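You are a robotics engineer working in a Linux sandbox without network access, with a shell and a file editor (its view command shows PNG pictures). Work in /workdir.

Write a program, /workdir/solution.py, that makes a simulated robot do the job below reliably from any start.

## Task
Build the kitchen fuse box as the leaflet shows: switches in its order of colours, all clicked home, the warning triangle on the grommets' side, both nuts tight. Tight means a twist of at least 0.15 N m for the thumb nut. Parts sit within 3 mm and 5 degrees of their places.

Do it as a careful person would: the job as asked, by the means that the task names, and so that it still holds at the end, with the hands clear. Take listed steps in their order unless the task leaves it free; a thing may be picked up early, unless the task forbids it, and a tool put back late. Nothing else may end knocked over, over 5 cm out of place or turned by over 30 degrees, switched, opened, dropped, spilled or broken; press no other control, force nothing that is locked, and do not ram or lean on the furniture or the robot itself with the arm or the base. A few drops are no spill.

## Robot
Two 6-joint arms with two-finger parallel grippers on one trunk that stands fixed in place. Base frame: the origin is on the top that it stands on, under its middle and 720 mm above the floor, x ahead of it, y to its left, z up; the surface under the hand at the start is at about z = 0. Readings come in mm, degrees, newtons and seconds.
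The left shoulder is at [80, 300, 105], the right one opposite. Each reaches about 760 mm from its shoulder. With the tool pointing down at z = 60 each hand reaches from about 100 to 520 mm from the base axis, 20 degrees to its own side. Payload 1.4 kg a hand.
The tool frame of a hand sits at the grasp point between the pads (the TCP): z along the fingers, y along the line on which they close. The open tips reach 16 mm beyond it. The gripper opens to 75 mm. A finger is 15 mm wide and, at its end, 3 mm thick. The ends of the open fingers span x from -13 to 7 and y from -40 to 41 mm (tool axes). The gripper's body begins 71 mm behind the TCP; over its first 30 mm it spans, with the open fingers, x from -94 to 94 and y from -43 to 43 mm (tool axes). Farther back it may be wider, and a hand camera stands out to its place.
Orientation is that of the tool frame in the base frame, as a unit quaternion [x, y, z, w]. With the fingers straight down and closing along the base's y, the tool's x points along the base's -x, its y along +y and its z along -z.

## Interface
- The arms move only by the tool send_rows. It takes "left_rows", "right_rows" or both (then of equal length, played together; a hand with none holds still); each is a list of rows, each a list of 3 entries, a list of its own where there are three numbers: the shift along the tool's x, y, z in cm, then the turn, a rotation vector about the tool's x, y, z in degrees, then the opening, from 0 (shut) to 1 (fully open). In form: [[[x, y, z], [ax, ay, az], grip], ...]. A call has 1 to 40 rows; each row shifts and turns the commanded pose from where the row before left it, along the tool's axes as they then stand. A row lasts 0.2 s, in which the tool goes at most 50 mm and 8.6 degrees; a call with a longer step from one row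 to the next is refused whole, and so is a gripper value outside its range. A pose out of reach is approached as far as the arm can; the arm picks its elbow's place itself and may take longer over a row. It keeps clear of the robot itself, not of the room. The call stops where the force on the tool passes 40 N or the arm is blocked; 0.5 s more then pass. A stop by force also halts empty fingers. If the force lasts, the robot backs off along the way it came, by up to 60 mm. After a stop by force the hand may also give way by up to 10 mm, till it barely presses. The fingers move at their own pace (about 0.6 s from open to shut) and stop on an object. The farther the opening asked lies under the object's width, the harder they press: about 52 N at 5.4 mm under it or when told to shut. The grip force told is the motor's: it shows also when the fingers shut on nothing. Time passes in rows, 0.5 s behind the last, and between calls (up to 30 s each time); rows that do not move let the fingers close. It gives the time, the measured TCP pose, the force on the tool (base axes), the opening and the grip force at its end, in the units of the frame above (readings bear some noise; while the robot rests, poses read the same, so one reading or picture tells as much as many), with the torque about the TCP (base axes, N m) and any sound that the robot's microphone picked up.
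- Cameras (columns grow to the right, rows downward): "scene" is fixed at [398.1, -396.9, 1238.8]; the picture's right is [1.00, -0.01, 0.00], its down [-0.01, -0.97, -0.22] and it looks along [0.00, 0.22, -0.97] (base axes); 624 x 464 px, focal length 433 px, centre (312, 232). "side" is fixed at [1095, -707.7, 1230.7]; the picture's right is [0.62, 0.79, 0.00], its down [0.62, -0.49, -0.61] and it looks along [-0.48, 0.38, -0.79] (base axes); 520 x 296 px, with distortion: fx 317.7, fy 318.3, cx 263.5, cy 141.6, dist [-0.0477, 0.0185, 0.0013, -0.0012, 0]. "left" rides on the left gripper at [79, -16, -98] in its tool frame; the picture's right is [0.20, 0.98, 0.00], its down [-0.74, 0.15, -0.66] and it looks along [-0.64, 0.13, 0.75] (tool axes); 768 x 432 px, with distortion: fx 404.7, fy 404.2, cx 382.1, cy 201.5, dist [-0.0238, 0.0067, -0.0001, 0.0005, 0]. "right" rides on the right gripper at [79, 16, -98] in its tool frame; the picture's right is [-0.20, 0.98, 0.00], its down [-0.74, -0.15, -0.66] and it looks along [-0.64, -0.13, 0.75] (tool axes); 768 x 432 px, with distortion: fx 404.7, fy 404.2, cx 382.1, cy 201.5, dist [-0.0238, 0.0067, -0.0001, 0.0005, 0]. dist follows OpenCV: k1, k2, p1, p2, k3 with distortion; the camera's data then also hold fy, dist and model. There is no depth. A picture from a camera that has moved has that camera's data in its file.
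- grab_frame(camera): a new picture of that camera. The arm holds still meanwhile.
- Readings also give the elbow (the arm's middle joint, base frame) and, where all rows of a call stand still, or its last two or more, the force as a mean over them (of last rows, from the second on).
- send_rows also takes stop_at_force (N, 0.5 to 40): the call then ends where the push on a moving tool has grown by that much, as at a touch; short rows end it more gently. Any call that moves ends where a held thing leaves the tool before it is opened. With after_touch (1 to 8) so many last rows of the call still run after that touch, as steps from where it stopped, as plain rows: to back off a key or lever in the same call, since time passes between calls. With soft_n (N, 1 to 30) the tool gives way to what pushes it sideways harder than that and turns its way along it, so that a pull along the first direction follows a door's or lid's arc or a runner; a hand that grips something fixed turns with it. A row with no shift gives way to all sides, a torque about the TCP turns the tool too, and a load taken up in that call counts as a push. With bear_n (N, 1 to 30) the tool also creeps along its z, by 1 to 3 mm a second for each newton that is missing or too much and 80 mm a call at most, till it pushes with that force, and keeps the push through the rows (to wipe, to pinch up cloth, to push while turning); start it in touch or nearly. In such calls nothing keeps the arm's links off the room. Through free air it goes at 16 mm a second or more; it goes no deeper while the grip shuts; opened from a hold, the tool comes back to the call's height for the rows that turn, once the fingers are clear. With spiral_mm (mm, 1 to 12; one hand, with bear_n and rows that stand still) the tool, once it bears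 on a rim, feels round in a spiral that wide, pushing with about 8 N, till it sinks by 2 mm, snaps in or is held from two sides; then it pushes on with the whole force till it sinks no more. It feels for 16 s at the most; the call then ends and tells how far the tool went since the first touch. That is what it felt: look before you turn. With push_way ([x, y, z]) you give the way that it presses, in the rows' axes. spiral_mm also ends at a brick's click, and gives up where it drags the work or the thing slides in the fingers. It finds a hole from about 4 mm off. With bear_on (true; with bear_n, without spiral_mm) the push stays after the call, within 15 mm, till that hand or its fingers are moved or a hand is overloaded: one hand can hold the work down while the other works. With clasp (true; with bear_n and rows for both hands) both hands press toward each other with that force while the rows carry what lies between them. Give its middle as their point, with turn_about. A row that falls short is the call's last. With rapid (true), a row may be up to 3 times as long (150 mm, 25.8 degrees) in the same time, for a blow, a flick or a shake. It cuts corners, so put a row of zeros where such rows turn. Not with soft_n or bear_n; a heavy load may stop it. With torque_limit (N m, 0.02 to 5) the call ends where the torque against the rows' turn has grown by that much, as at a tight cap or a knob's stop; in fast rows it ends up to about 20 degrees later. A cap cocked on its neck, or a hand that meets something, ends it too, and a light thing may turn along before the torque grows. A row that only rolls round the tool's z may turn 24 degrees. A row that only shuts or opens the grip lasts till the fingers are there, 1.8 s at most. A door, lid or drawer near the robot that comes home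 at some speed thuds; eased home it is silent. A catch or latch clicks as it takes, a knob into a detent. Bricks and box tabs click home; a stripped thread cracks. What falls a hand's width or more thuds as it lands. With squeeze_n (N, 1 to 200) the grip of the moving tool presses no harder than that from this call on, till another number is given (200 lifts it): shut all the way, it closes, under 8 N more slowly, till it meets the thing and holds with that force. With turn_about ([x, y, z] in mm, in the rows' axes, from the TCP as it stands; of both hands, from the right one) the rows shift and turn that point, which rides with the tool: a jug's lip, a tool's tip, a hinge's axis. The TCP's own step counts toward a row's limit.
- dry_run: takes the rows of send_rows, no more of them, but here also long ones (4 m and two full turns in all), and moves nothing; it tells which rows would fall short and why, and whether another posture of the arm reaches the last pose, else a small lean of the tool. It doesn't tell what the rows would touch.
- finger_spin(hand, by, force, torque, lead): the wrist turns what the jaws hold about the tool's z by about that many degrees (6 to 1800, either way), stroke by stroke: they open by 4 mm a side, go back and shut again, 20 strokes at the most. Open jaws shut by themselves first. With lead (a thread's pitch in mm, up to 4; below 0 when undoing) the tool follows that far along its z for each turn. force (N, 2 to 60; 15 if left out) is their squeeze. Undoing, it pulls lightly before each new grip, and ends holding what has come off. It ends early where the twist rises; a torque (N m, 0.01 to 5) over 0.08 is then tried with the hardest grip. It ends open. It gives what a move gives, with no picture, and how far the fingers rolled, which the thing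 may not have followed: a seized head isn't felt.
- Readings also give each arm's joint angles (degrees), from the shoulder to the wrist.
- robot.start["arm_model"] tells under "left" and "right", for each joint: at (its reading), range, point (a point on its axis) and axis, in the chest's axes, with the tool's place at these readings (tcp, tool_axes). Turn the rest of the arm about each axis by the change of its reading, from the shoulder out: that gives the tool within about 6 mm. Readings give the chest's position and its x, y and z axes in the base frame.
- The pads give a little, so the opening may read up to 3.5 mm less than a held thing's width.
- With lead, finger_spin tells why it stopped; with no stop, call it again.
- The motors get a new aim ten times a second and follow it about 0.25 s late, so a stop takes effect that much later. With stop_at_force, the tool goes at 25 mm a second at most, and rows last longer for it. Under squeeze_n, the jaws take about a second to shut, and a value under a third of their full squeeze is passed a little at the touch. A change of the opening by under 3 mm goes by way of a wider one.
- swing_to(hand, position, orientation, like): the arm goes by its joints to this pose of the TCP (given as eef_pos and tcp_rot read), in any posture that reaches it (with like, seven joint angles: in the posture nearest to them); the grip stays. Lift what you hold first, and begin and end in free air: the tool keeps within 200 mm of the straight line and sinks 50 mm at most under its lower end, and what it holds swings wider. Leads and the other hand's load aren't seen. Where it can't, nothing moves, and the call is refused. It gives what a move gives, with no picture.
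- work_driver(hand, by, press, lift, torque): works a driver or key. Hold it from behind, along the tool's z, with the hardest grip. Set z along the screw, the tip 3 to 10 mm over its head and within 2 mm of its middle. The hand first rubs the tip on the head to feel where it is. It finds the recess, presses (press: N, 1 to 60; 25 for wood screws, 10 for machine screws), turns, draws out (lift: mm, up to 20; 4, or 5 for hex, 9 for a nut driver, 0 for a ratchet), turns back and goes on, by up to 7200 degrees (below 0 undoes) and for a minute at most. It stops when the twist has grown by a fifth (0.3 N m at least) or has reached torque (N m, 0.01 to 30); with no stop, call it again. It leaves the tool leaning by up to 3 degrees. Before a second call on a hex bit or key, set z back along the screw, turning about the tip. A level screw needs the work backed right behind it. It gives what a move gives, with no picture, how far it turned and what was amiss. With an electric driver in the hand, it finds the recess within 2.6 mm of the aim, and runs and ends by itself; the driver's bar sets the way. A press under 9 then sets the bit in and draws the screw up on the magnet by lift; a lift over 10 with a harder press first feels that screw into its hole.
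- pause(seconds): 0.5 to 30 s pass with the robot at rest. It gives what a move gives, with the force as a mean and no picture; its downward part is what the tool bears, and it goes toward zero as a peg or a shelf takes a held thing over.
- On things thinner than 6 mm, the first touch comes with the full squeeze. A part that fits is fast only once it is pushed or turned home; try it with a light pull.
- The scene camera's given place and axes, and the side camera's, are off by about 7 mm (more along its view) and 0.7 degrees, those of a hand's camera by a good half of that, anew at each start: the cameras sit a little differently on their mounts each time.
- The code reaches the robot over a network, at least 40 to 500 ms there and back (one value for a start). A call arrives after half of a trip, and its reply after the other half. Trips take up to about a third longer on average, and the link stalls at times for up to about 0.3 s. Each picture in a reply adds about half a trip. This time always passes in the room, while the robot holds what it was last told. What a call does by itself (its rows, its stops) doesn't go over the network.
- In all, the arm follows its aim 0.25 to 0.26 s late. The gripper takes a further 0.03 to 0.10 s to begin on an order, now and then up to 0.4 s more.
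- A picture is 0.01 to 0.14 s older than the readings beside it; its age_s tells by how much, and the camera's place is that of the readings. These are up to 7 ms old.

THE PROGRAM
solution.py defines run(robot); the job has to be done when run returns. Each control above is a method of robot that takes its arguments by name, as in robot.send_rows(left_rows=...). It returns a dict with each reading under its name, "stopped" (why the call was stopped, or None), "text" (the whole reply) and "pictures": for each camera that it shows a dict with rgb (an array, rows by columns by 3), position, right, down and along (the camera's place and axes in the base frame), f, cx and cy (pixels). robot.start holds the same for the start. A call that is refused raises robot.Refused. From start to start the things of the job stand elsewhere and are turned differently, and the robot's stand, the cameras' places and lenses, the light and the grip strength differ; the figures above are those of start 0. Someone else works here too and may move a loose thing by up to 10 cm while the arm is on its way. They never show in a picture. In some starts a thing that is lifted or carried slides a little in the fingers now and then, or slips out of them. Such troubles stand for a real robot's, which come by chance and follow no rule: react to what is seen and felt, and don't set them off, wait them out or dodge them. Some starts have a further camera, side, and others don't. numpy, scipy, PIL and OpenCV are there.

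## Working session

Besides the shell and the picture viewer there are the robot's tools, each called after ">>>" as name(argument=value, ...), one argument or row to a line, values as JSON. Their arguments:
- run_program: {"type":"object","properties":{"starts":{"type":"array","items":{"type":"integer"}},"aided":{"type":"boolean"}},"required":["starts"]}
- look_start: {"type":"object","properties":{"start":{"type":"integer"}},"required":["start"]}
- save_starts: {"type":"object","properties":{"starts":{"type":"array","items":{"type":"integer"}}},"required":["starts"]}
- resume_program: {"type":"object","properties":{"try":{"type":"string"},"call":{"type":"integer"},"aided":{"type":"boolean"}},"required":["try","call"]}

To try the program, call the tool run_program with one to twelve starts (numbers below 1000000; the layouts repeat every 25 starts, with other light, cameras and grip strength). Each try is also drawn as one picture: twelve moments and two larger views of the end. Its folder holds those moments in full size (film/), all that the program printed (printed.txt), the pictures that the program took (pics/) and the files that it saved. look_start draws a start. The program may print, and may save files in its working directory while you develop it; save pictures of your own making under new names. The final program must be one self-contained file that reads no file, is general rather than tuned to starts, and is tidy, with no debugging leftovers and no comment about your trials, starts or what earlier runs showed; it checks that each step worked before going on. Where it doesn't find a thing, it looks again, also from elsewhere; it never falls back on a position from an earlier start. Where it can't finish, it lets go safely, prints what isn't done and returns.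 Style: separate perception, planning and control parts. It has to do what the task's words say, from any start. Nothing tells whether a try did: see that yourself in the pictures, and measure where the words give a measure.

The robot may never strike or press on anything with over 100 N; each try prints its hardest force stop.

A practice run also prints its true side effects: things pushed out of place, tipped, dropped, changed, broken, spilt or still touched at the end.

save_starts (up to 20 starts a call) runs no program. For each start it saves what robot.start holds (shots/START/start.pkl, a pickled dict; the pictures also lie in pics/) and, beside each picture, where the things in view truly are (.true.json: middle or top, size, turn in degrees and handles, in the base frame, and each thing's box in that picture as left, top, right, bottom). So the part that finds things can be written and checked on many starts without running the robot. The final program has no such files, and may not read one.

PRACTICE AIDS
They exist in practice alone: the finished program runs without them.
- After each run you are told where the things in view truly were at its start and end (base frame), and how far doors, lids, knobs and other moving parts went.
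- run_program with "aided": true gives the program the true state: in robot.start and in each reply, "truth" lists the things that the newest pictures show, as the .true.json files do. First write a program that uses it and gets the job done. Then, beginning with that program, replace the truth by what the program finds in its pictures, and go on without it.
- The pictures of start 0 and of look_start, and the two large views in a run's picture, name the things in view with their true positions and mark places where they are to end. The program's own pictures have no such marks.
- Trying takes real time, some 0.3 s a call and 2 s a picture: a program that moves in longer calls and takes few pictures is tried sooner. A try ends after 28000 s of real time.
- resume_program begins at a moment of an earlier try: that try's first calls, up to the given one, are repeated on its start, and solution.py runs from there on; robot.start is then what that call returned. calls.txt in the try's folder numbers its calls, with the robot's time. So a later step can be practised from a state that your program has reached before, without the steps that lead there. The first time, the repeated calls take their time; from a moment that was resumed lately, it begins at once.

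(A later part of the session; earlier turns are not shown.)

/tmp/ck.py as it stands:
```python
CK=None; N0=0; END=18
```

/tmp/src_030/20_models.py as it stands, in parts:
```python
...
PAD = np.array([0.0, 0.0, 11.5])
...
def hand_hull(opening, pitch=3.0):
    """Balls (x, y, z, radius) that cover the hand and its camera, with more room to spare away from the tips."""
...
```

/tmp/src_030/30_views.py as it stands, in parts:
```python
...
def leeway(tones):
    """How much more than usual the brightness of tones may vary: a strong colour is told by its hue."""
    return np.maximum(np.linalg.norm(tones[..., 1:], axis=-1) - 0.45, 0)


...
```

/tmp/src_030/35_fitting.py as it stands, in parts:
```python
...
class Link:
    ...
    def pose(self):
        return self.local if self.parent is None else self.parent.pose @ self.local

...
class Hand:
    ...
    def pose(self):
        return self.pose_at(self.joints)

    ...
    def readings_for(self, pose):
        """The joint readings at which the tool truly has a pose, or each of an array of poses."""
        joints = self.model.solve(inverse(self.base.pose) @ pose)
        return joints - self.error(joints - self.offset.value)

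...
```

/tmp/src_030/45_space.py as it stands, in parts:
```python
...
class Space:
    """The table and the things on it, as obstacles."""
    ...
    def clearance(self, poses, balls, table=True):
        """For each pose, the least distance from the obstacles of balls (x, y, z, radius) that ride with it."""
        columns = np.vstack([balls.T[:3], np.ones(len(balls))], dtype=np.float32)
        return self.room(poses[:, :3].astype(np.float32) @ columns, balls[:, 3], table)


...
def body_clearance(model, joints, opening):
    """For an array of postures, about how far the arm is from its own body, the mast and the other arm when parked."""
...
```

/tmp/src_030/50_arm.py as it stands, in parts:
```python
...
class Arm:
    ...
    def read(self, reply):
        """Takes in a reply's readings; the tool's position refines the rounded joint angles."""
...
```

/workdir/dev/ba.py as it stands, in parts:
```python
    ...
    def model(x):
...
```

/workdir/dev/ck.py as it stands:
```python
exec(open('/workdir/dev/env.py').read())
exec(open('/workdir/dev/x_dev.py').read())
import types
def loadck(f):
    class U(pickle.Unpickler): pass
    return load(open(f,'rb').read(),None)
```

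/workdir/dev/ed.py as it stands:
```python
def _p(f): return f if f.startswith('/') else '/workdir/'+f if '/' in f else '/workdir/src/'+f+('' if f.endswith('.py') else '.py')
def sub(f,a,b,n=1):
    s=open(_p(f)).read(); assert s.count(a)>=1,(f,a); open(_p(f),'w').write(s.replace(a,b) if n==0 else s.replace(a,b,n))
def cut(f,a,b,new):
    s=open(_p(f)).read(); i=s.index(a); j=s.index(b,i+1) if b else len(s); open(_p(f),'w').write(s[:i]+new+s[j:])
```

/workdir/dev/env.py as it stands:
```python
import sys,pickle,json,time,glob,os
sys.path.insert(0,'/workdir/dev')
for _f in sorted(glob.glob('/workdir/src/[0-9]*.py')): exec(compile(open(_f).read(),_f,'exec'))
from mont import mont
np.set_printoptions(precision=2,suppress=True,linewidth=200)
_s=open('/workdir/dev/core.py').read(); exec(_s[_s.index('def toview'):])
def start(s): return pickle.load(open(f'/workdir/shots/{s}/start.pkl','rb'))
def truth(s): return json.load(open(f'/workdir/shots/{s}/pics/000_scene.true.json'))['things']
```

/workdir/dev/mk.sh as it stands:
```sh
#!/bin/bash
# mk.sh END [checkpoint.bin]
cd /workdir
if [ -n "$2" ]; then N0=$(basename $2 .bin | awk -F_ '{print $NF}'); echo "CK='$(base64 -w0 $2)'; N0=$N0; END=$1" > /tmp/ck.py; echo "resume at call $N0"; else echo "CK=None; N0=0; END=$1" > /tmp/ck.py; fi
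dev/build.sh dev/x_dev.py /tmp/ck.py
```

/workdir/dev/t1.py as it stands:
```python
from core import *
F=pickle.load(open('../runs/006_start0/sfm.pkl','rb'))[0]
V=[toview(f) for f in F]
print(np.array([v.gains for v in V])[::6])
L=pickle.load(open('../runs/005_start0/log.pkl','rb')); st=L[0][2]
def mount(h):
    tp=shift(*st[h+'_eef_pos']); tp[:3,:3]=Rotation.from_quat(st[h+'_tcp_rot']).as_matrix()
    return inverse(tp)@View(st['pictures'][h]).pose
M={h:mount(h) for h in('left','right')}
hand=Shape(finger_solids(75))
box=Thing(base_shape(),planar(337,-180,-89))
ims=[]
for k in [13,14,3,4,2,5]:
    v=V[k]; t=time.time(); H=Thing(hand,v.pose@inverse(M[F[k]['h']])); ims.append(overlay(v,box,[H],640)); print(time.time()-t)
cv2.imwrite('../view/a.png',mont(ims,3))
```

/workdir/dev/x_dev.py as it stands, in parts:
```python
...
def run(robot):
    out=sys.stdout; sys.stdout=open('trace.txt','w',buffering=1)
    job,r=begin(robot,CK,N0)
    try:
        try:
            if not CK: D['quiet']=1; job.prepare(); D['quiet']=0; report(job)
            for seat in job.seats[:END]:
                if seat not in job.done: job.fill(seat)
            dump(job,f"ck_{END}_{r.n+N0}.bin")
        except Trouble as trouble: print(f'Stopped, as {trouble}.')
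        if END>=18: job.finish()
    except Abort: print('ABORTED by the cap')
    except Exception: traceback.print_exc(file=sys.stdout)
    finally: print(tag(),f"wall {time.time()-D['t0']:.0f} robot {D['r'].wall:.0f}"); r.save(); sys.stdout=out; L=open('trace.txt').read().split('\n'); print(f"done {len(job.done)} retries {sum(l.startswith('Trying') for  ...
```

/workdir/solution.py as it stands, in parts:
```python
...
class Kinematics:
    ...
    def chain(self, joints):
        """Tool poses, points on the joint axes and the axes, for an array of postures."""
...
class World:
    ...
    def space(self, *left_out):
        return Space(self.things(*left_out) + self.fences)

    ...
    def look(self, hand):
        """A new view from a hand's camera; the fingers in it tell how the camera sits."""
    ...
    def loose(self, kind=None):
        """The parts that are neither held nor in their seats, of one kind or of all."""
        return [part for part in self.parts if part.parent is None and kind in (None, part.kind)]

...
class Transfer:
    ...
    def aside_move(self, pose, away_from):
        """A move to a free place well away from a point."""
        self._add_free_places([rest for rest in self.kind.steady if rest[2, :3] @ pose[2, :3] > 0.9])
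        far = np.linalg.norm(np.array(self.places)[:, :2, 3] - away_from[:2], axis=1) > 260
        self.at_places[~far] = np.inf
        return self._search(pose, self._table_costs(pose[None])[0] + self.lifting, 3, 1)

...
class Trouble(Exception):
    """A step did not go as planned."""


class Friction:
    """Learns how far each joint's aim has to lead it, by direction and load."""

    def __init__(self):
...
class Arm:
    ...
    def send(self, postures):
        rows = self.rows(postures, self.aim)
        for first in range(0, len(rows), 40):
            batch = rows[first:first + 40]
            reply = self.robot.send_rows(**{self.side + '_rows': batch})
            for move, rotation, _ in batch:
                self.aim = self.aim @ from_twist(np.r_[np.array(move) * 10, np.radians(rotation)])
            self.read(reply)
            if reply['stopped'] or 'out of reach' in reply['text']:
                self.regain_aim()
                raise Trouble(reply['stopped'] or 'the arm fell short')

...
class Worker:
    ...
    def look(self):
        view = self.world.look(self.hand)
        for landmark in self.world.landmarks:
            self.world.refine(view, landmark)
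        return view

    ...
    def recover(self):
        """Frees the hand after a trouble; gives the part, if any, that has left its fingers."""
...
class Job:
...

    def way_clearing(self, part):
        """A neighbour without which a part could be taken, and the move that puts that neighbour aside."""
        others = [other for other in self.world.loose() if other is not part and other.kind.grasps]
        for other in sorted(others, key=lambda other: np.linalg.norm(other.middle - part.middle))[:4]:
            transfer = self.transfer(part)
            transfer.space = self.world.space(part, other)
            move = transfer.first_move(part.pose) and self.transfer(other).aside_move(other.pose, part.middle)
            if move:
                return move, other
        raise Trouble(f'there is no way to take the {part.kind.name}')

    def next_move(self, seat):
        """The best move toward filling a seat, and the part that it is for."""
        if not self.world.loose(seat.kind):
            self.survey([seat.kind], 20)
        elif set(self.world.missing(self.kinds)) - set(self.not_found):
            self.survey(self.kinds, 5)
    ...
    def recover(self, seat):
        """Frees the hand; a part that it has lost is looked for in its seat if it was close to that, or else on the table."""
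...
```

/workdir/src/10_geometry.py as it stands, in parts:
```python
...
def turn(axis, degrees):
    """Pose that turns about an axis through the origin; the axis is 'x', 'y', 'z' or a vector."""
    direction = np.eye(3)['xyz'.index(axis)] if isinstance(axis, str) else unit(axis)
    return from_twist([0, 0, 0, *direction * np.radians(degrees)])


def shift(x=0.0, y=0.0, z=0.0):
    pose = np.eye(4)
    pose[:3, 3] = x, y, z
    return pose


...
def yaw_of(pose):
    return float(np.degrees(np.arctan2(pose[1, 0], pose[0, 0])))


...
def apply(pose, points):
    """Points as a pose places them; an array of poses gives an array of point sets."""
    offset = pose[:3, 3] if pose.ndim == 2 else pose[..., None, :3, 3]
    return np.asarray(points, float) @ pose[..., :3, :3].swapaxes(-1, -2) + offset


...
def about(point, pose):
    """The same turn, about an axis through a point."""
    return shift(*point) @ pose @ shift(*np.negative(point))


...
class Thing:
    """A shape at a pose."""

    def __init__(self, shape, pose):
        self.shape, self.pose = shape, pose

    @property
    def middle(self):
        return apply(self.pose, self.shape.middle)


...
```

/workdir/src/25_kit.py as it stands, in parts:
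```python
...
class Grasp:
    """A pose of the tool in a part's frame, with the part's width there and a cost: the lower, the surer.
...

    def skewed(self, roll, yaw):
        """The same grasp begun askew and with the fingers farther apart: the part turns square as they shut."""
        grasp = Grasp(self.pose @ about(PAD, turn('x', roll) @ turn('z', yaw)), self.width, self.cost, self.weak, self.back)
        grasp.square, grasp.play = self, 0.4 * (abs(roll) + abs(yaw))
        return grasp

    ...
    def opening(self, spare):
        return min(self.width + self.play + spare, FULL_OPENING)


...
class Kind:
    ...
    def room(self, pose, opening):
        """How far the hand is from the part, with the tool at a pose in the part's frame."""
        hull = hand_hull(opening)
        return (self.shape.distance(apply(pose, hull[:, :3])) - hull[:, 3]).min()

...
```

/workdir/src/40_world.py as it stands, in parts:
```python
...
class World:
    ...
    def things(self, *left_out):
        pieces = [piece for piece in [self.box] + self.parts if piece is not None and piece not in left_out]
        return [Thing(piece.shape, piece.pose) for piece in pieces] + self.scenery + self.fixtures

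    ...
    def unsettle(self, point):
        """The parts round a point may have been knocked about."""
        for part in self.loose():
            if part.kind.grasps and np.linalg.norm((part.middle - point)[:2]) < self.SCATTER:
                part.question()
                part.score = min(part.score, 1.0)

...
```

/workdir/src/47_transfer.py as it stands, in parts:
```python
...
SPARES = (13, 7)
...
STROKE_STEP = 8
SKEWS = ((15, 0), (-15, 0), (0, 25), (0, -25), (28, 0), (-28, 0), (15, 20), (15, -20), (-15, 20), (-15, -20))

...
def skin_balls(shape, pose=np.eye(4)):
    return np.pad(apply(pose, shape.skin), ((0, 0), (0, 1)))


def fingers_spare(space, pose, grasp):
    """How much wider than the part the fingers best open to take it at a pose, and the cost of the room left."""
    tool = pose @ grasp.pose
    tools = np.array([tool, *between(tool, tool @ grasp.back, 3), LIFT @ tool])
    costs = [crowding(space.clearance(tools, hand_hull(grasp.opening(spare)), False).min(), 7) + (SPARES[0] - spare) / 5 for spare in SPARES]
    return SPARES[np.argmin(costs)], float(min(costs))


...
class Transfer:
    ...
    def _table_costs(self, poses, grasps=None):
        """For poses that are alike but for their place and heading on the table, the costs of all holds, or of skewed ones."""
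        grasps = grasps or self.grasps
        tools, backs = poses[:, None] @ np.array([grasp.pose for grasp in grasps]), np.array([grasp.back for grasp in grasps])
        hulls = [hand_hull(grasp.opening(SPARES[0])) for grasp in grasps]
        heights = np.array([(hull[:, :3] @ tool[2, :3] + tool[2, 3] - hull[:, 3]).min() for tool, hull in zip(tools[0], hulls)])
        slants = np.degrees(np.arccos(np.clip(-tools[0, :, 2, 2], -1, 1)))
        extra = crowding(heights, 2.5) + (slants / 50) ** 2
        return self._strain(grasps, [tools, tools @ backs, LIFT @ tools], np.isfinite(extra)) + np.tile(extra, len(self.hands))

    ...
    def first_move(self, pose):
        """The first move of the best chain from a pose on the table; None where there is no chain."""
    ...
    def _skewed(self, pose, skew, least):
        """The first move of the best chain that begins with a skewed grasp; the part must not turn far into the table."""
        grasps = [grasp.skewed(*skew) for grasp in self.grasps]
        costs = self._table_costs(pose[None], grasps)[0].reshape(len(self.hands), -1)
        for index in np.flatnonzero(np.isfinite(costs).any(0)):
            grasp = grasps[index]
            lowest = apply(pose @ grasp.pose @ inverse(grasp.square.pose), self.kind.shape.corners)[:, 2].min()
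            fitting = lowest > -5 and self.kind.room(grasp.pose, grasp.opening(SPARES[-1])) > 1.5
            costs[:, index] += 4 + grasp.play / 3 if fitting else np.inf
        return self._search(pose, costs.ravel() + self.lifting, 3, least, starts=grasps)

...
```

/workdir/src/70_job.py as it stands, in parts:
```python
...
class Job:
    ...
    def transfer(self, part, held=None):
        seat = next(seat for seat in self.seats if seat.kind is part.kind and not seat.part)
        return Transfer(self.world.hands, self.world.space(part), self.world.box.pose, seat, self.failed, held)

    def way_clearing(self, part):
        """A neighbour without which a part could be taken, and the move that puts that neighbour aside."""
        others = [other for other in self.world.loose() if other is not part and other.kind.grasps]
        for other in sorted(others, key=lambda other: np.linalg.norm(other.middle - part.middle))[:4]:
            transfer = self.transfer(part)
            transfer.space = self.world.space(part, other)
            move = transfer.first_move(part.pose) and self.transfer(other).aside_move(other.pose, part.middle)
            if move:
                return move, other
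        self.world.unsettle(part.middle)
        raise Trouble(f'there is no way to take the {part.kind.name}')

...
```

```bash
cd /workdir; export OMP_NUM_THREADS=1 OPENBLAS_NUM_THREADS=1; cat > /tmp/t3.py <<'EOF'
exec(open('/workdir/dev/ck.py').read())
import glob
job=loadck(glob.glob('/workdir/runs/030_start16/ck_0_*.bin')[0]); w=job.world; p=[p for p in w.parts if p.kind.name.startswith('blue neutral')][0]
T=job.transfer(p); 
print(PAD)
for sk in SKEWS:
  gs=[g.skewed(*sk) for g in T.grasps]
  c=T._table_costs(p.pose[None],gs)[0]
  for (h,g),x in zip([(h,g) for h in T.hands for g in gs],c):
    tool=p.pose@g.pose
    if tool[2,2]>-0.3: continue
    j=h.readings_for(tool[None]); lee=h.model.leeway(j)[0]; b=body_clearance(h.model,j,np.array([g.opening(13)]))[0]
    hull=hand_hull(g.opening(13)); hh=(apply(tool,hull[:,:3])[:,2]-hull[:,3]).min()
    if lee>0 and b>2: print(sk,h.side,g.width,f'slant {g.slant:.0f}',tool[:3,2].round(1),'cost',x.round(1),'lee',lee.round(1),j[0].round(),'body',b.round(),'h %.1f'%hh,'fs',fingers_spare(T.space,p.pose,g),'room %.1f'%p.kind.room(g.pose,g.opening(7)))
EOF
python /tmp/t3.py; grep -n "def hand_shape" -B12 -A40 src/20_models.py
```

```text
[ 0.   0.  11.5]
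(15, 0) left 14 slant 19 [-0.2  0.2 -0.9] cost inf lee 23.8 [ 50.  -8. 141.  64.  86. -43.] body 5.0 h 2.9 fs (13, 0.0) room 4.5
(15, 0) left 60 slant 47 [-0.7 -0.2 -0.7] cost inf lee 17.5 [  2.  24. 130.  71.  78.  -1.] body 14.0 h -24.6 fs (13, inf) room 4.2
(15, 0) left 60 slant 56 [-0.8 -0.2 -0.6] cost inf lee 13.3 [  2.  34. 126.  75.  78.  -0.] body 22.0 h -40.9 fs (13, inf) room 4.2
(15, 0) left 60 slant 67 [-0.9 -0.2 -0.4] cost inf lee 8.6 [  2.  45. 121.  79.  78.   0.] body 29.0 h -57.4 fs (13, inf) room 4.2
(-15, 0) left 60 slant 15 [ 0.   0.3 -1. ] cost inf lee 27.2 [ 37. -21. 148.  61. 102.  34.] body 6.0 h -3.9 fs (13, inf) room 4.2
(-15, 0) left 60 slant 19 [-0.2  0.3 -0.9] cost inf lee 25.9 [ 31. -10. 143.  62.  98.  27.] body 12.0 h -4.5 fs (13, inf) room 4.2
(-15, 0) left 60 slant 26 [-0.3  0.3 -0.9] cost inf lee 23.3 [ 28.   2. 138.  65.  96.  22.] body 21.0 h -4.5 fs (13, inf) room 4.2
(-15, 0) left 60 slant 36 [-0.5  0.3 -0.8] cost inf lee 19.9 [ 26.  14. 133.  68.  94.  18.] body 28.0 h -4.0 fs (13, inf) room 4.2
(-15, 0) left 60 slant 47 [-0.7  0.3 -0.7] cost inf lee 15.2 [ 24.  26. 127.  73.  92.  14.] body 29.0 h -24.6 fs (13, inf) room 4.2
(-15, 0) left 60 slant 56 [-0.8  0.3 -0.6] cost inf lee 11.0 [ 23.  36. 123.  77.  91.  11.] body 27.0 h -40.9 fs (13, inf) room 4.2
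(-15, 0) left 60 slant 67 [-0.9  0.3 -0.4] cost inf lee 6.4 [ 22.  46. 118.  82.  90.   8.] body 24.0 h -57.4 fs (13, inf) room 4.2
(-15, 0) right 14 slant 47 [-0.2  0.7 -0.7] cost inf lee 65.2 [75. 36. 90. 11. 67. -9.] body 4.0 h 1.4 fs (13, inf) room 3.5
(0, 25) left 60 slant 45 [-0.7  0.1 -0.7] cost inf lee 16.3 [ 17.  23. 129.  72.  82. -15.] body 11.0 h -23.6 fs (13, inf) room 4.5
(0, 25) left 60 slant 55 [-0.8  0.1 -0.6] cost inf lee 11.8 [ 17.  34. 124.  76.  81. -17.] body 19.0 h -43.9 fs (13, inf) room 4.2
(0, 25) left 60 slant 66 [-0.9  0.1 -0.4] cost inf lee 6.8 [ 16.  44. 120.  81.  80. -19.] body 26.0 h -64.6 fs (13, inf) room 4.2
(0, -25) left 60 slant 22 [-0.4  0.  -0.9] cost inf lee 24.5 [  9.  -3. 141.  64.  89.  30.] body 13.0 h -1.3 fs (13, inf) room 4.9
(0, -25) left 60 slant 33 [-0.5  0.1 -0.8] cost inf lee 21.0 [  9.   9. 136.  67.  88.  29.] body 26.0 h -4.4 fs (13, inf) room 4.6
(0, -25) left 60 slant 45 [-0.7  0.1 -0.7] cost inf lee 16.3 [  9.  23. 130.  72.  88.  29.] body 31.0 h -23.6 fs (13, inf) room 4.5
(0, -25) left 60 slant 55 [-0.8  0.1 -0.6] cost inf lee 12.1 [  8.  33. 125.  76.  88.  28.] body 33.0 h -43.9 fs (13, inf) room 4.2
(0, -25) left 60 slant 66 [-0.9  0.1 -0.4] cost inf lee 7.3 [  8.  44. 121.  81.  88.  28.] body 36.0 h -64.6 fs (13, inf) room 4.2
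(28, 0) left 14 slant 30 [-0.5  0.2 -0.9] cost inf lee 18.9 [ 38.   1. 138.  69.  83. -55.] body 5.0 h -1.8 fs (13, 0.0) room 5.2
(28, 0) left 14 slant 35 [-0.4  0.4 -0.8] cost inf lee 18.3 [ 44.   9. 136.  70.  88. -46.] body 12.0 h -1.9 fs (13, inf) room 3.5
(28, 0) left 14 slant 42 [-0.4  0.5 -0.7] cost inf lee 16.8 [ 48.  17. 133.  71.  91. -37.] body 10.0 h -9.1 fs (13, inf) room 1.4
(28, 0) left 14 slant 51 [-0.4  0.7 -0.6] cost inf lee 14.3 [ 52.  27. 129.  74.  95. -28.] body 5.0 h -28.5 fs (13, inf) room 0.4
(28, 0) left 14 slant 60 [-0.4  0.8 -0.5] cost inf lee 11.6 [ 54.  36. 126.  76.  97. -22.] body 3.0 h -43.7 fs (13, inf) room -1.9
(28, 0) left 14 slant 69 [-0.4  0.8 -0.4] cost inf lee 8.2 [ 55.  45. 122.  80.  99. -15.] body 3.0 h -58.9 fs (13, inf) room -1.9
(28, 0) left 14 slant 28 [-0.5  0.  -0.9] cost inf lee 19.6 [ 35.  -3. 139.  68.  76. -62.] body 8.0 h -1.2 fs (13, 0.0) room 5.2
(28, 0) left 14 slant 30 [-0.5  0.2 -0.9] cost inf lee 19.2 [ 42.   3. 136.  69.  81. -51.] body 11.0 h -1.8 fs (13, 0.0) room 5.2
(28, 0) left 14 slant 35 [-0.4  0.4 -0.8] cost inf lee 17.9 [ 48.  11. 133.  70.  85. -42.] body 10.0 h -1.9 fs (13, inf) room 4.5
(28, 0) left 14 slant 42 [-0.4  0.5 -0.7] cost inf lee 15.7 [ 52.  20. 129.  72.  89. -34.] body 8.0 h -9.1 fs (13, inf) room 4.5
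(28, 0) left 14 slant 51 [-0.4  0.7 -0.6] cost inf lee 12.4 [ 55.  29. 125.  76.  92. -26.] body 6.0 h -28.5 fs (13, inf) room 4.5
(28, 0) left 14 slant 35 [-0.4  0.4 -0.8] cost inf lee 18.7 [ 39.   6. 139.  69.  90. -49.] body 3.0 h -1.9 fs (13, inf) room 2.7
(28, 0) left 14 slant 42 [-0.4  0.5 -0.7] cost inf lee 18.0 [ 45.  15. 136.  70.  94. -40.] body 10.0 h -9.1 fs (13, inf) room -1.3
(28, 0) left 14 slant 51 [-0.4  0.7 -0.6] cost inf lee 16.2 [ 49.  25. 133.  72.  98. -31.] body 6.0 h -28.5 fs (13, inf) room -4.4
(28, 0) left 60 slant 51 [-0.7 -0.4 -0.6] cost inf lee 17.6 [ -8.  26. 131.  70.  72.  -8.] body 6.0 h -36.7 fs (13, inf) room 4.1
(28, 0) left 60 slant 60 [-0.8 -0.4 -0.5] cost inf lee 13.9 [ -7.  36. 127.  74.  73.  -5.] body 16.0 h -50.7 fs (13, inf) room 4.3
(28, 0) left 60 slant 69 [-0.8 -0.4 -0.4] cost inf lee 9.6 [ -7.  46. 123.  78.  74.  -3.] body 23.0 h -64.4 fs (13, inf) room 4.3
(28, 0) left 22.2 slant 62 [-0.9  0.1 -0.5] cost inf lee 4.6 [  2.  31. 127.  83.  93.  90.] body 25.0 h -12.8 fs (13, inf) room 5.7
(28, 0) left 22.2 slant 62 [-0.8  0.2 -0.5] cost inf lee 4.0 [ 10.  31. 126.  84.  96.  88.] body 25.0 h -12.8 fs (13, inf) room 5.7
(28, 0) left 22.2 slant 62 [-0.9 -0.1 -0.5] cost inf lee 5.5 [ -5.  30. 129.  83.  90.  92.] body 25.0 h -12.8 fs (13, inf) room 4.9
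(28, 0) left 22.2 slant 62 [-0.8  0.4 -0.5] cost inf lee 3.6 [ 17.  32. 125.  84. 100.  86.] body 27.0 h -12.8 fs (13, inf) room 5.0
(28, 0) left 22.2 slant 62 [-0.8 -0.3 -0.5] cost inf lee 6.7 [-12.  28. 132.  81.  87.  94.] body 20.0 h -12.8 fs (13, inf) room 3.6
(28, 0) left 22.2 slant 62 [-0.7  0.5 -0.5] cost inf lee 3.7 [ 24.  32. 124.  84. 103.  84.] body 28.0 h -12.8 fs (13, inf) room 4.0
(28, 0) left 22.2 slant 62 [-0.8 -0.4 -0.5] cost inf lee 8.1 [-20.  27. 135.  80.  84.  96.] body 8.0 h -12.8 fs (13, inf) room 0.5
(28, 0) left 22.2 slant 62 [-0.6  0.7 -0.5] cost inf lee 4.2 [ 32.  32. 124.  84. 107.  82.] body 30.0 h -12.8 fs (13, inf) room 3.3
(28, 0) left 22.2 slant 62 [-0.4  0.8 -0.5] cost inf lee 5.3 [ 39.  31. 125.  83. 109.  80.] body 29.0 h -12.8 fs (13, inf) room -0.0
(28, 0) left 22.2 slant 62 [-0.3  0.8 -0.5] cost inf lee 6.5 [ 46.  30. 127.  81. 112.  78.] body 31.0 h -12.8 fs (13, inf) room -2.4
(28, 0) right 60 slant 51 [-0.6  0.5 -0.6] cost inf lee 36.3 [ 71.  48.  70.  34.  43. -82.] body 12.0 h -10.1 fs (13, inf) room 4.3
(28, 0) right 60 slant 60 [-0.7  0.5 -0.5] cost inf lee 31.3 [ 69.  50.  70.  32.  33. -78.] body 28.0 h -32.7 fs (13, inf) room 4.3
(28, 0) right 60 slant 69 [-0.8  0.5 -0.4] cost inf lee 21.0 [ 66.  53.  71.  26.  23. -72.] body 26.0 h -57.3 fs (13, inf) room 4.5
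(28, 0) right 22.2 slant 62 [-0.7  0.5 -0.5] cost inf lee 27.3 [64. 70. 40. 46. 29. 25.] body 31.0 h -12.8 fs (13, inf) room 4.0
(28, 0) right 22.2 slant 62 [-0.6  0.7 -0.5] cost inf lee 33.9 [64. 55. 73. 13. 36. 43.] body 31.0 h -12.8 fs (13, inf) room 3.3
(28, 0) right 22.2 slant 62 [-0.4  0.8 -0.5] cost inf lee 41.8 [66. 48. 88. -5. 44. 56.] body 30.0 h -12.8 fs (13, inf) room -0.0
(28, 0) right 22.2 slant 62 [-0.3  0.8 -0.5] cost inf lee 51.9 [ 67.  43. 100. -18.  54.  66.] body 30.0 h -12.8 fs (13, inf) room -2.4
(-28, 0) left 14 slant 51 [-0.5 -0.6 -0.6] cost inf lee 19.9 [-28.  21. 140.  68.  76.  40.] body 5.0 h -28.5 fs (13, inf) room 0.4
(-28, 0) left 14 slant 60 [-0.5 -0.7 -0.5] cost inf lee 18.7 [-31.  31. 137.  69.  74.  31.] body 14.0 h -43.7 fs (13, inf) room -1.9
(-28, 0) left 14 slant 69 [-0.5 -0.8 -0.4] cost inf lee 16.4 [-33.  41. 134.  72.  71.  22.] body 13.0 h -58.9 fs (13, inf) room -1.9
(-28, 0) left 14 slant 51 [-0.5 -0.6 -0.6] cost inf lee 21.7 [-23.  19. 142.  66.  72.  43.] body 2.0 h -28.5 fs (13, inf) room -4.4
(-28, 0) left 14 slant 42 [-0.5 -0.4 -0.7] cost inf lee 19.1 [-28.  13. 139.  69.  83.  47.] body 2.0 h -9.1 fs (13, inf) room 4.5
(-28, 0) left 14 slant 51 [-0.5 -0.6 -0.6] cost inf lee 18.1 [-33.  23. 136.  70.  80.  37.] body 12.0 h -28.5 fs (13, inf) room 4.5
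(-28, 0) left 60 slant 28 [ 0.   0.5 -0.9] cost inf lee 23.9 [ 48. -10. 144.  64. 110.  47.] body 8.0 h -11.9 fs (13, 0.0) room 5.8
(-28, 0) left 60 slant 30 [-0.1  0.5 -0.9] cost inf lee 22.8 [ 42.  -1. 140.  65. 106.  39.] body 21.0 h -12.4 fs (13, 0.873204007060552) room 4.3
(-28, 0) left 60 slant 35 [-0.3  0.5 -0.8] cost inf lee 20.6 [ 38.   9. 136.  67. 102.  32.] body 27.0 h -12.0 fs (13, inf) room 4.3
(-28, 0) left 60 slant 42 [-0.4  0.5 -0.7] cost inf lee 17.6 [ 35.  19. 131.  70. 100.  26.] body 23.0 h -18.4 fs (13, inf) room 4.3
(-28, 0) left 60 slant 51 [-0.6  0.5 -0.6] cost inf lee 13.4 [ 33.  30. 126.  75.  98.  20.] body 21.0 h -36.7 fs (13, inf) room 4.1
(-28, 0) left 60 slant 60 [-0.7  0.5 -0.5] cost inf lee 9.7 [ 32.  39. 122.  78.  96.  16.] body 18.0 h -50.7 fs (13, inf) room 4.3
(-28, 0) left 60 slant 69 [-0.8  0.5 -0.4] cost inf lee 5.4 [ 31.  48. 118.  83.  95.  11.] body 15.0 h -64.4 fs (13, inf) room 4.3
(-28, 0) left 22.2 slant 62 [-0.9  0.1 -0.5] cost inf lee 4.0 [ 23.  32. 125.  84.  75. -80.] body 24.0 h -12.8 fs (13, inf) room 5.7
(-28, 0) left 22.2 slant 62 [-0.9 -0.1 -0.5] cost inf lee 4.8 [ 16.  31. 125.  83.  72. -78.] body 24.0 h -12.8 fs (13, inf) room 5.7
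(-28, 0) left 22.2 slant 62 [-0.8  0.2 -0.5] cost inf lee 3.6 [ 30.  32. 125.  84.  78. -82.] body 25.0 h -12.8 fs (13, inf) room 4.9
(-28, 0) left 22.2 slant 62 [-0.8 -0.3 -0.5] cost inf lee 5.8 [  9.  31. 126.  82.  68. -76.] body 25.0 h -12.8 fs (13, inf) room 5.0
(-28, 0) left 22.2 slant 62 [-0.8  0.4 -0.5] cost inf lee 3.6 [ 37.  32. 125.  84.  81. -84.] body 26.0 h -12.8 fs (13, inf) room 3.6
(-28, 0) left 22.2 slant 62 [-0.8 -0.4 -0.5] cost inf lee 7.2 [  1.  30. 128.  81.  65. -74.] body 27.0 h -12.8 fs (13, inf) room 4.0
(-28, 0) left 22.2 slant 62 [-0.7  0.5 -0.5] cost inf lee 3.9 [ 45.  31. 126.  84.  85. -86.] body 19.0 h -12.8 fs (13, inf) room 0.5
(-28, 0) left 22.2 slant 62 [-0.7 -0.6 -0.5] cost inf lee 9.1 [ -7.  28. 130.  79.  62. -71.] body 28.0 h -12.8 fs (13, inf) room 3.3
(-28, 0) left 22.2 slant 62 [-0.6  0.7 -0.5] cost inf lee 4.8 [ 53.  30. 128.  83.  88. -88.] body 5.0 h -12.8 fs (13, inf) room -0.0
(-28, 0) left 22.2 slant 62 [-0.6 -0.7 -0.5] cost inf lee 11.3 [-14.  26. 133.  77.  60. -69.] body 25.0 h -12.8 fs (13, inf) room -0.0
(-28, 0) left 22.2 slant 62 [-0.4 -0.8 -0.5] cost inf lee 13.6 [-21.  24. 136.  74.  57. -67.] body 13.0 h -12.8 fs (13, inf) room -2.4
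(-28, 0) right 14 slant 51 [-0.4  0.7 -0.6] cost inf lee 50.0 [ 71.  46.  75.  20.  52. -14.] body 9.0 h -7.8 fs (13, inf) room 1.9
(-28, 0) right 14 slant 60 [-0.4  0.8 -0.5] cost inf lee 48.1 [ 70.  41.  90.  -1.  50. -12.] body 17.0 h -30.7 fs (13, inf) room 0.3
(-28, 0) right 14 slant 69 [-0.4  0.8 -0.4] cost inf lee 46.3 [ 70.  39. 102. -24.  48. -10.] body 14.0 h -55.3 fs (13, inf) room -0.7
(-28, 0) right 14 slant 42 [-0.4  0.5 -0.7] cost inf lee 45.6 [ 71.  51.  60.  42.  54. -16.] body 7.0 h -2.7 fs (13, 0.9690599700540534) room 4.5
(-28, 0) right 14 slant 51 [-0.4  0.7 -0.6] cost inf lee 49.6 [ 70.  41.  83.  17.  52. -14.] body 19.0 h -7.8 fs (13, inf) room 4.5
(-28, 0) right 60 slant 35 [-0.3  0.5 -0.8] cost inf lee 34.3 [69. 50. 68. 37. 62. 84.] body 12.0 h -12.0 fs (13, inf) room 4.3
(-28, 0) right 60 slant 42 [-0.4  0.5 -0.7] cost inf lee 32.0 [67. 54. 66. 37. 52. 86.] body 30.0 h -18.4 fs (13, inf) room 4.3
(-28, 0) right 60 slant 51 [-0.6  0.5 -0.6] cost inf lee 29.1 [64. 59. 64. 37. 40. 89.] body 29.0 h -36.7 fs (13, inf) room 4.1
(-28, 0) right 60 slant 60 [-0.7  0.5 -0.5] cost inf lee 25.3 [63. 62. 63. 35. 31. 93.] body 26.0 h -50.7 fs (13, inf) room 4.3
(-28, 0) right 60 slant 69 [-0.8  0.5 -0.4] cost inf lee 18.3 [ 63.  66.  64.  28.  21. 100.] body 24.0 h -64.4 fs (13, inf) room 4.3
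(15, 20) left 14 slant 26 [-0.2  0.4 -0.9] cost inf lee 20.9 [ 59.  -1. 139.  67.  90. -52.] body 3.0 h -0.5 fs (13, 0.0) room 6.1
(15, 20) left 60 slant 47 [-0.7 -0.2 -0.7] cost inf lee 16.9 [  5.  23. 130.  71.  75. -18.] body 7.0 h -28.2 fs (13, inf) room 4.8
(15, 20) left 60 slant 56 [-0.8 -0.2 -0.6] cost inf lee 12.7 [  5.  34. 126.  75.  75. -18.] body 16.0 h -47.2 fs (13, inf) room 4.8
(15, 20) left 60 slant 67 [-0.9 -0.2 -0.4] cost inf lee 7.9 [  6.  44. 121.  80.  75. -18.] body 22.0 h -66.4 fs (13, inf) room 4.4
(15, -20) left 14 slant 19 [-0.2  0.2 -0.9] cost inf lee 24.4 [ 41.  -9. 143.  64.  89. -31.] body 5.0 h 3.3 fs (13, 0.0) room 1.4
(15, -20) left 60 slant 26 [-0.4 -0.2 -0.9] cost 3.7 lee 25.6 [ -4.  -1. 142.  62.  79.  13.] body 12.0 h 0.9 fs (13, inf) room 5.6
(15, -20) left 60 slant 36 [-0.5 -0.2 -0.8] cost 0.5 lee 22.2 [ -3.  11. 137.  66.  80.  15.] body 23.0 h 3.3 fs (13, inf) room 5.7
(15, -20) left 60 slant 47 [-0.7 -0.2 -0.7] cost inf lee 17.6 [ -2.  24. 131.  70.  81.  17.] body 26.0 h -20.1 fs (13, inf) room 4.8
(15, -20) left 60 slant 56 [-0.8 -0.2 -0.6] cost inf lee 13.5 [ -1.  34. 127.  75.  81.  18.] body 26.0 h -40.6 fs (13, inf) room 4.7
(15, -20) left 60 slant 67 [-0.9 -0.2 -0.4] cost inf lee 8.8 [ -1.  45. 122.  79.  82.  19.] body 27.0 h -61.7 fs (13, inf) room 4.7
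(15, -20) right 60 slant 47 [-0.7  0.3 -0.7] cost inf lee 1.6 [  71.   64.   36.   71.   42. -116.] body 3.0 h -12.9 fs (13, inf) room 4.7
(-15, 20) left 14 slant 47 [-0.3 -0.7 -0.7] cost inf lee 24.3 [-34.  14. 144.  64.  70.  18.] body 5.0 h -16.9 fs (13, inf) room -0.9
(-15, 20) left 14 slant 56 [-0.3 -0.8 -0.6] cost inf lee 22.8 [-37.  25. 141.  65.  67.  10.] body 5.0 h -36.2 fs (13, inf) room -1.0
(-15, 20) left 14 slant 67 [-0.3 -0.9 -0.4] cost inf lee 20.1 [-39.  37. 137.  68.  65.   2.] body 5.0 h -56.1 fs (13, inf) room -0.9
(-15, 20) left 14 slant 47 [-0.3 -0.7 -0.7] cost inf lee 26.4 [-29.  12. 147.  62.  66.  22.] body 3.0 h -16.9 fs (13, inf) room -7.0
(-15, 20) left 14 slant 36 [-0.3 -0.5 -0.8] cost inf lee 23.7 [-33.   5. 143.  64.  77.  25.] body 3.0 h 5.6 fs (13, inf) room 5.6
(-15, 20) left 14 slant 47 [-0.3 -0.7 -0.7] cost inf lee 22.3 [-38.  17. 140.  66.  73.  15.] body 7.0 h -16.9 fs (13, inf) room 5.1
(-15, 20) left 60 slant 36 [-0.5  0.3 -0.8] cost inf lee 20.1 [ 29.  14. 133.  68.  91.   1.] body 5.0 h 3.4 fs (13, inf) room 5.7
(-15, 20) left 60 slant 47 [-0.7  0.3 -0.7] cost inf lee 15.2 [ 27.  27. 127.  73.  89.  -4.] body 15.0 h -20.1 fs (13, inf) room 4.8
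(-15, 20) left 60 slant 56 [-0.8  0.3 -0.6] cost inf lee 11.0 [ 26.  36. 123.  77.  88.  -7.] body 18.0 h -40.6 fs (13, inf) room 4.7
(-15, 20) left 60 slant 67 [-0.9  0.3 -0.4] cost inf lee 6.2 [ 26.  46. 118.  82.  87. -11.] body 18.0 h -61.7 fs (13, inf) room 4.7
(-15, 20) right 14 slant 47 [-0.2  0.7 -0.7] cost inf lee 64.4 [73. 42. 82. 14. 66. 10.] body 5.0 h -3.8 fs (13, 0.0) room 5.6
(-15, 20) right 14 slant 56 [-0.2  0.8 -0.6] cost inf lee 62.9 [73. 37. 96. -6. 65. 11.] body 10.0 h -18.7 fs (13, 1.3090425488748114) room 5.6
(-15, 20) right 14 slant 67 [-0.2  0.9 -0.4] cost inf lee 59.4 [ 72.  36. 108. -29.  64.  13.] body 4.0 h -47.0 fs (13, 0.0002188654992894545) room 5.6
(-15, 20) right 14 slant 36 [-0.2  0.5 -0.8] cost inf lee 52.1 [73. 46. 68. 36. 68.  8.] body 4.0 h -2.7 fs (13, 0.0) room 5.6
(-15, 20) right 14 slant 47 [-0.2  0.7 -0.7] cost inf lee 64.1 [73. 37. 89. 11. 66.  9.] body 14.0 h -3.8 fs (13, 0.0) room 5.6
(-15, 20) right 60 slant 36 [-0.5  0.3 -0.8] cost 2.1 lee 15.6 [67. 71. 31. 72. 53. 97.] body 17.0 h 3.4 fs (13, inf) room 5.7
(-15, -20) left 60 slant 19 [-0.2  0.3 -0.9] cost inf lee 24.7 [ 27. -12. 144.  63. 100.  43.] body 4.0 h -6.0 fs (13, 1.6324485313959243) room 3.9
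(-15, -20) left 60 slant 26 [-0.3  0.3 -0.9] cost inf lee 22.4 [ 24.   0. 139.  66.  97.  39.] body 18.0 h -8.6 fs (13, inf) room 4.3
(-15, -20) left 60 slant 36 [-0.5  0.3 -0.8] cost inf lee 19.2 [ 22.  12. 134.  69.  96.  35.] body 31.0 h -10.4 fs (13, inf) room 4.3
(-15, -20) left 60 slant 47 [-0.7  0.3 -0.7] cost inf lee 14.6 [ 20.  25. 128.  73.  94.  32.] body 41.0 h -28.2 fs (13, inf) room 4.8
(-15, -20) left 60 slant 56 [-0.8  0.3 -0.6] cost inf lee 10.6 [ 20.  35. 123.  77.  94.  29.] body 37.0 h -47.2 fs (13, inf) room 4.8
(-15, -20) left 60 slant 67 [-0.9  0.3 -0.4] cost inf lee 6.0 [ 19.  45. 119.  82.  93.  27.] body 32.0 h -66.4 fs (13, inf) room 4.4
168-
169-
170-# A finger's sections in the tool's frame: z, its back and front edge's x, and its inner and outer face's distance from the pad.
171-FINGER = np.array([(-66.9, -81.2, 6.3, 3, 26), (-48.7, -62.6, 6.4, 3.1, 22.7), (-7.6, -24.8, 6.6, 0.3, 5.7),
172-                   (4.8, -13.9, 6.6, -0.2, 4.2), (14.8, -4.5, 6.7, -0.2, 2.1)])
173-TIP = 15.7
174-PAD = np.array([0.0, 0.0, 11.5])
175-FINGERTIP = np.array([1.0, 0.0, TIP])
176-FULL_OPENING = 75.3
177-
178-
179-@functools.lru_cache(maxsize=200)
180:def hand_shape(opening):
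181-    """Fingers and gripper body in the tool's frame, the pads this far apart."""
182-    solids = [block((-94, 9), both(max(opening / 2 + 36, 48)), (-100, -64), BLACK, sharp=False)]
183-    for side in (-1, 1):
184-        rings = [[(x, side * (opening / 2 + y), z) for x, y in rectangle((back, front), (inner, outer))]
185-                 for z, back, front, inner, outer in FINGER]
186-        solids += [Solid(b, a, BLACK, sharp=b[0][2] > -40) for a, b in zip(rings, rings[1:])]
187-    return Shape(solids)
188-
189-
190-@functools.lru_cache(maxsize=200)
191-def hand_hull(opening, pitch=3.0):
192-    """Balls (x, y, z, radius) that cover the hand and its camera, with more room to spare away from the tips."""
193-    balls = [(88, y, -108, 27) for y in both(17)] + [(45, 0, -120, 25), (-44, 0, -125, 42), (-44, 0, -195, 65)]
194-    balls += [(x, y, -80, 19) for x in np.linspace(-80, -4, 5) for y in np.linspace(-34, 34, 4)]
195-    balls += [(x, side * (opening / 2 + y), -56, 11) for x in (-85, -72) for side in (-1, 1) for y in (5, 17)]
196-    z = TIP
197-    while z > FINGER[0, 0] - 5:
198-        back, front, inner, outer = (np.interp(z, FINGER[:, 0], column) for column in FINGER.T[1:])
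199-        step = pitch + (16 - z) / 10
200-        spare = np.clip((4 - z) * 0.07, 0, 4)
201-        balls += [(x, side * (opening / 2 + y), z, spare) for side in (-1, 1) for y in (max(inner, spare), outer)
202-                  for x in np.linspace(back, front, int((front - back) / step) + 2)]
203-        z -= step
204-    return np.array(balls)
205-
```

View /workdir/shots/16/pics/000_scene.png

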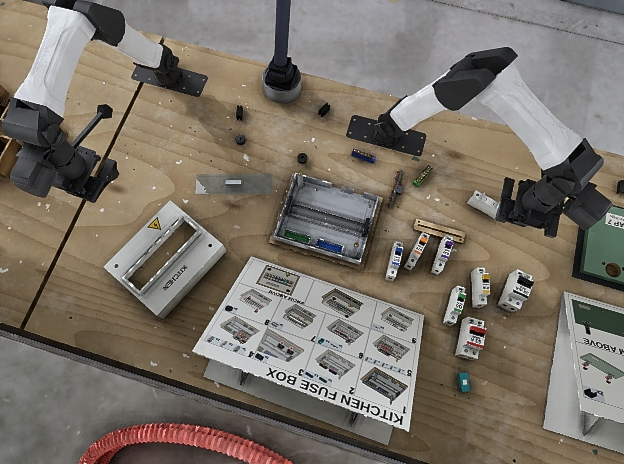

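```bash
cd /workdir; export OMP_NUM_THREADS=1 OPENBLAS_NUM_THREADS=1; cat > /tmp/e2.py <<'EOF'
exec(open('/workdir/dev/ed.py').read())
cut('25_kit',"    def skewed(self, roll, yaw):","    @property\n    def slant",'''    def skewed(self, roll, yaw, lie):
        """The same grasp begun askew, wider and high enough over the table, on a part at a pose: it turns square as the fingers shut."""
        grasp = Grasp(self.pose @ about(PAD, turn('x', roll) @ turn('z', yaw)), self.width, self.cost, self.weak, self.back)
        grasp.square, grasp.play = self, 0.4 * (abs(roll) + abs(yaw))
        grasp.pose = shift(*lie[2, :3] * np.clip(2.5 - grasp.headroom(lie, 13), 0, 6)) @ grasp.pose
        return grasp

    def headroom(self, lie, spare):
        """How high the open hand stays over the table, with the part at a pose."""
        hull, tool = hand_hull(self.opening(spare)), lie @ self.pose
        return (hull[:, :3] @ tool[2, :3] + tool[2, 3] - hull[:, 3]).min()

''')
sub('47_transfer',"""        hulls = [hand_hull(grasp.opening(SPARES[0])) for grasp in grasps]
        heights = np.array([(hull[:, :3] @ tool[2, :3] + tool[2, 3] - hull[:, 3]).min() for tool, hull in zip(tools[0], hulls)])
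""","""        heights = np.array([grasp.headroom(poses[0], SPARES[0]) for grasp in grasps])
""")
sub('47_transfer',"grasps = [grasp.skewed(*skew) for grasp in self.grasps]","grasps = [grasp.skewed(*skew, pose) for grasp in self.grasps]")
sub('47_transfer',"SKEWS = ((15, 0), (-15, 0), (0, 25), (0, -25), (28, 0), (-28, 0), (15, 20), (15, -20), (-15, 20), (-15, -20))",
"SKEWS = [skew for skew in itertools.product((0, 12, -12, 22, -22, 30, -30), (0, 22, -22)) if any(skew)]")
EOF
python /tmp/e2.py; cat > /tmp/mc.py <<'EOF'
exec(open('/workdir/dev/ck.py').read())
import glob,sys
def show(m):
    if not m: return None
    g=m.grasp; return f"{m.hand.side} {m.way} cost {m.cost:.1f} play {g.play:.0f} slant {g.slant:.0f} width {g.width}"
half=int(sys.argv[1]); N=int(sys.argv[2]); names=sys.argv[3].split(',')
fs=sorted(glob.glob('/workdir/runs/0[23][09]_start*/ck_0_*.bin')); fs=[f for f in fs if '/029_' in f or '/030_' in f]
rng=np.random.default_rng(half)
for f in fs[half::2]:
    job=loadck(f); w=job.world
    for p in [p for p in w.parts if p.kind.grasps and any(n in p.kind.name for n in names)]:
        home=p.local.copy(); sp=Space(w.things(p)); n=0
        for k in range(N*10):
            if k:
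                a=rng.uniform(0,6.3); d=rng.uniform(50,100); p.local=shift(d*np.cos(a),d*np.sin(a))@home
                if sp.clearance(p.pose[None],skin_balls(p.shape),False)[0]<12 or p.middle[0]<15: continue
            t0=time.time(); m=job.transfer(p).first_move(p.pose); how=''
            if not m:
                try: m,o=job.way_clearing(p); how='ASIDE '+o.kind.name
                except Trouble: how='FAIL'
            print(f[14:27],p.kind.name,'home' if k==0 else 'moved',p.middle[:2].round(),f'{yaw_of(p.pose):.0f}',show(m),how,f'{time.time()-t0:.1f}s',flush=True)
            n+=1
            if n>N: break
        p.local=home
EOF
python /tmp/t1.py 2>&1 | head -4; (timeout 500 python /tmp/mc.py 0 4 bar > /tmp/a.txt 2>&1 & timeout 500 python /tmp/mc.py 1 4 bar > /tmp/b.txt 2>&1; wait); cat /tmp/a.txt /tmp/b.txt | wc -l;  cat /tmp/a.txt /tmp/b.txt | grep -v "play 0 .*[0-9] *[0-9.]*s$" ; cat /tmp/a.txt /tmp/b.txt | grep "ASIDE\|drag"
```

```text
[133.7  259.34  11.59] 84.61975426624704 [-0. -0.  1.]
blue neutral left seat cost 11.5 play 8.8 slant 24 width 14 at [-22.03  -4.31  24.56] target [-25.  64.  16.] 4.3s
[ 129.56 -145.86   11.52] 107.31557494769284 [-0. -0.  1.]
green earth right seat cost 9.2 play 12.0 slant 30 width 14 at [-0.01 -5.75 26.52] target [55. 64. 16.] 2.9s
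348
029_start0/ck green earth bar moved [499. 354.] 65 left place cost 18.4 play 14 slant 35 width 14  8.7s
029_start0/ck green earth bar moved [620. 286.] 65 left place cost 15.2 play 5 slant 35 width 60  5.1s
029_start20/c green earth bar moved [352. 696.] 164 left seat cost 7.7 play 9 slant 22 width 14  7.5s
029_start20/c green earth bar moved [393. 740.] 164 None FAIL 39.2s
030_start17/c green earth bar moved [ 74. 123.] 83 right seat cost 8.4 play 9 slant 24 width 14  4.6s
029_start12/c blue neutral bar home [337. 521.] 71 left place cost 15.3 play 5 slant 25 width 14  8.3s
029_start12/c blue neutral bar moved [332. 609.] 71 None FAIL 47.1s
029_start12/c blue neutral bar moved [286. 571.] 71 left seat cost 8.8 play 9 slant 22 width 14  8.2s
029_start3/ck green earth bar home [160. 298.] 14 left seat cost 8.1 play 5 slant 16 width 14  6.0s
029_start3/ck blue neutral bar moved [408. 751.] 7 left seat cost 10.4 play 12 slant 32 width 14  6.3s
029_start3/ck blue neutral bar moved [418. 756.] 7 left seat cost 11.7 play 12 slant 32 width 14  6.5s
029_start3/ck blue neutral bar moved [356. 744.] 7 left seat cost 8.4 play 9 slant 24 width 14  7.0s
029_start5/ck blue neutral bar moved [304. 160.] 122 right seat cost 7.8 play 5 slant 12 width 14  7.7s
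029_start5/ck blue neutral bar moved [321. 167.] 122 right seat cost 10.9 play 12 slant 30 width 14  8.5s
029_start5/ck green earth bar moved [  76. -135.] 107 right seat cost 6.8 play 5 slant 12 width 14  3.8s
029_start5/ck green earth bar moved [ 152. -239.] 107 right seat cost 10.6 play 9 slant 24 width 14  4.7s
029_start8/ck busbar comb moved [467. 584.] 4 left place cost 20.2 play 14 slant 90 width 19.6  10.0s
029_start8/ck blue neutral bar home [154. 298.] 77 left seat cost 10.3 play 9 slant 24 width 14  5.3s
030_start16/c blue neutral bar home [134. 259.] 85 left seat cost 11.5 play 9 slant 24 width 14  3.5s
030_start22/c blue neutral bar moved [185. 302.] -180 left place cost 15.4 play 5 slant 16 width 60  5.3s
030_start24/c blue neutral bar moved [147. 224.] 43 left seat cost 9.7 play 9 slant 22 width 14  5.5s
030_start24/c blue neutral bar moved [141. 196.] 43 left seat cost 8.0 play 5 slant 16 width 14  5.4s
030_start24/c busbar comb moved [ 23. 165.] -24 right place cost 23.7 play 5 slant 78 width 13.5  6.9s
029_start12/c blue neutral bar moved [334. 575.] 71 left place cost 8.9 play 0 slant 22 width 45 ASIDE black leakage switch 27.7s
029_start8/ck busbar comb home [519. 584.] 4 left place cost 8.3 play 0 slant 22 width 35.4 ASIDE red main switch 18.0s
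029_start8/ck busbar comb moved [569. 580.] 4 left place cost 8.3 play 0 slant 22 width 35.4 ASIDE red main switch 16.2s
029_start8/ck busbar comb moved [558. 493.] 4 left place cost 8.3 play 0 slant 22 width 35.4 ASIDE red main switch 22.2s
```

```bash
cd /workdir; export OMP_NUM_THREADS=1 OPENBLAS_NUM_THREADS=1; cat > /tmp/e3.py <<'EOF'
exec(open('/workdir/dev/ed.py').read())
sub('50_arm','''    """A step did not go as planned."""
''','''    """A step did not go as planned."""


# A fit or a plan that has too little to go on fails in its arithmetic; that is a setback like any other.
SETBACKS = (Trouble, ValueError, IndexError, cv2.error)
''')
sub('50_arm',"""            reply = self.robot.send_rows(**{self.side + '_rows': batch})
""","""            try:
                reply = self.robot.send_rows(**{self.side + '_rows': batch})
            except self.robot.Refused as refusal:
                raise Trouble(f'a move was refused: {refusal}') from refusal
""")
sub('70_job',"""            except Trouble as trouble:
                print(f'Trying again""","""            except SETBACKS as trouble:
                print(f'Trying again""")
sub('70_job',"""                break
            except Trouble:
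                self.active.recover()
        undone""","""                break
            except SETBACKS:
                self.active.recover()
        undone""")
sub('70_job',"""    except Trouble as trouble:
        print(f'Stopped""","""    except SETBACKS as trouble:
        print(f'Stopped""")
sub('70_job',"""            except Trouble:
                self.active.recover()
            view = self.active.look()""","""            except SETBACKS:
                self.active.recover()
            view = self.active.look()""")
cut('70_job',"    def way_clearing(self, part):","        self.world.unsettle(part.middle)",'''    def way_clearing(self, part):
        """The move that puts aside a neighbour which keeps a part from being taken, alone or with others; and that neighbour."""
        others = [other for other in self.world.loose() if other is not part and other.kind.grasps]
        others = sorted(others, key=lambda other: np.linalg.norm(other.middle - part.middle))[:4]

        def frees(*removed):
            transfer = self.transfer(part)
            transfer.space = self.world.space(part, *removed)
            return transfer.first_move(part.pose) is not None

        if frees(*others):
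            for other in itertools.chain(filter(frees, others), others):
                move = self.transfer(other).aside_move(other.pose, part.middle)
                if move:
                    return move, other
''')
EOF
python /tmp/e3.py; sed -i 's/except Trouble as trouble: print/except SETBACKS as trouble: traceback.print_exc(file=sys.stdout); print/' dev/x_dev.py; grep -n "lost_at\|not_found" src/*.py dev/x_dev.py; dev/mk.sh 2 runs/030_start16/ck_0_79.bin; python -m pyflakes solution.py 2>&1 | head
```

```text
resume at call 79
3215 solution.py
python3.13: No module named pyflakes
```

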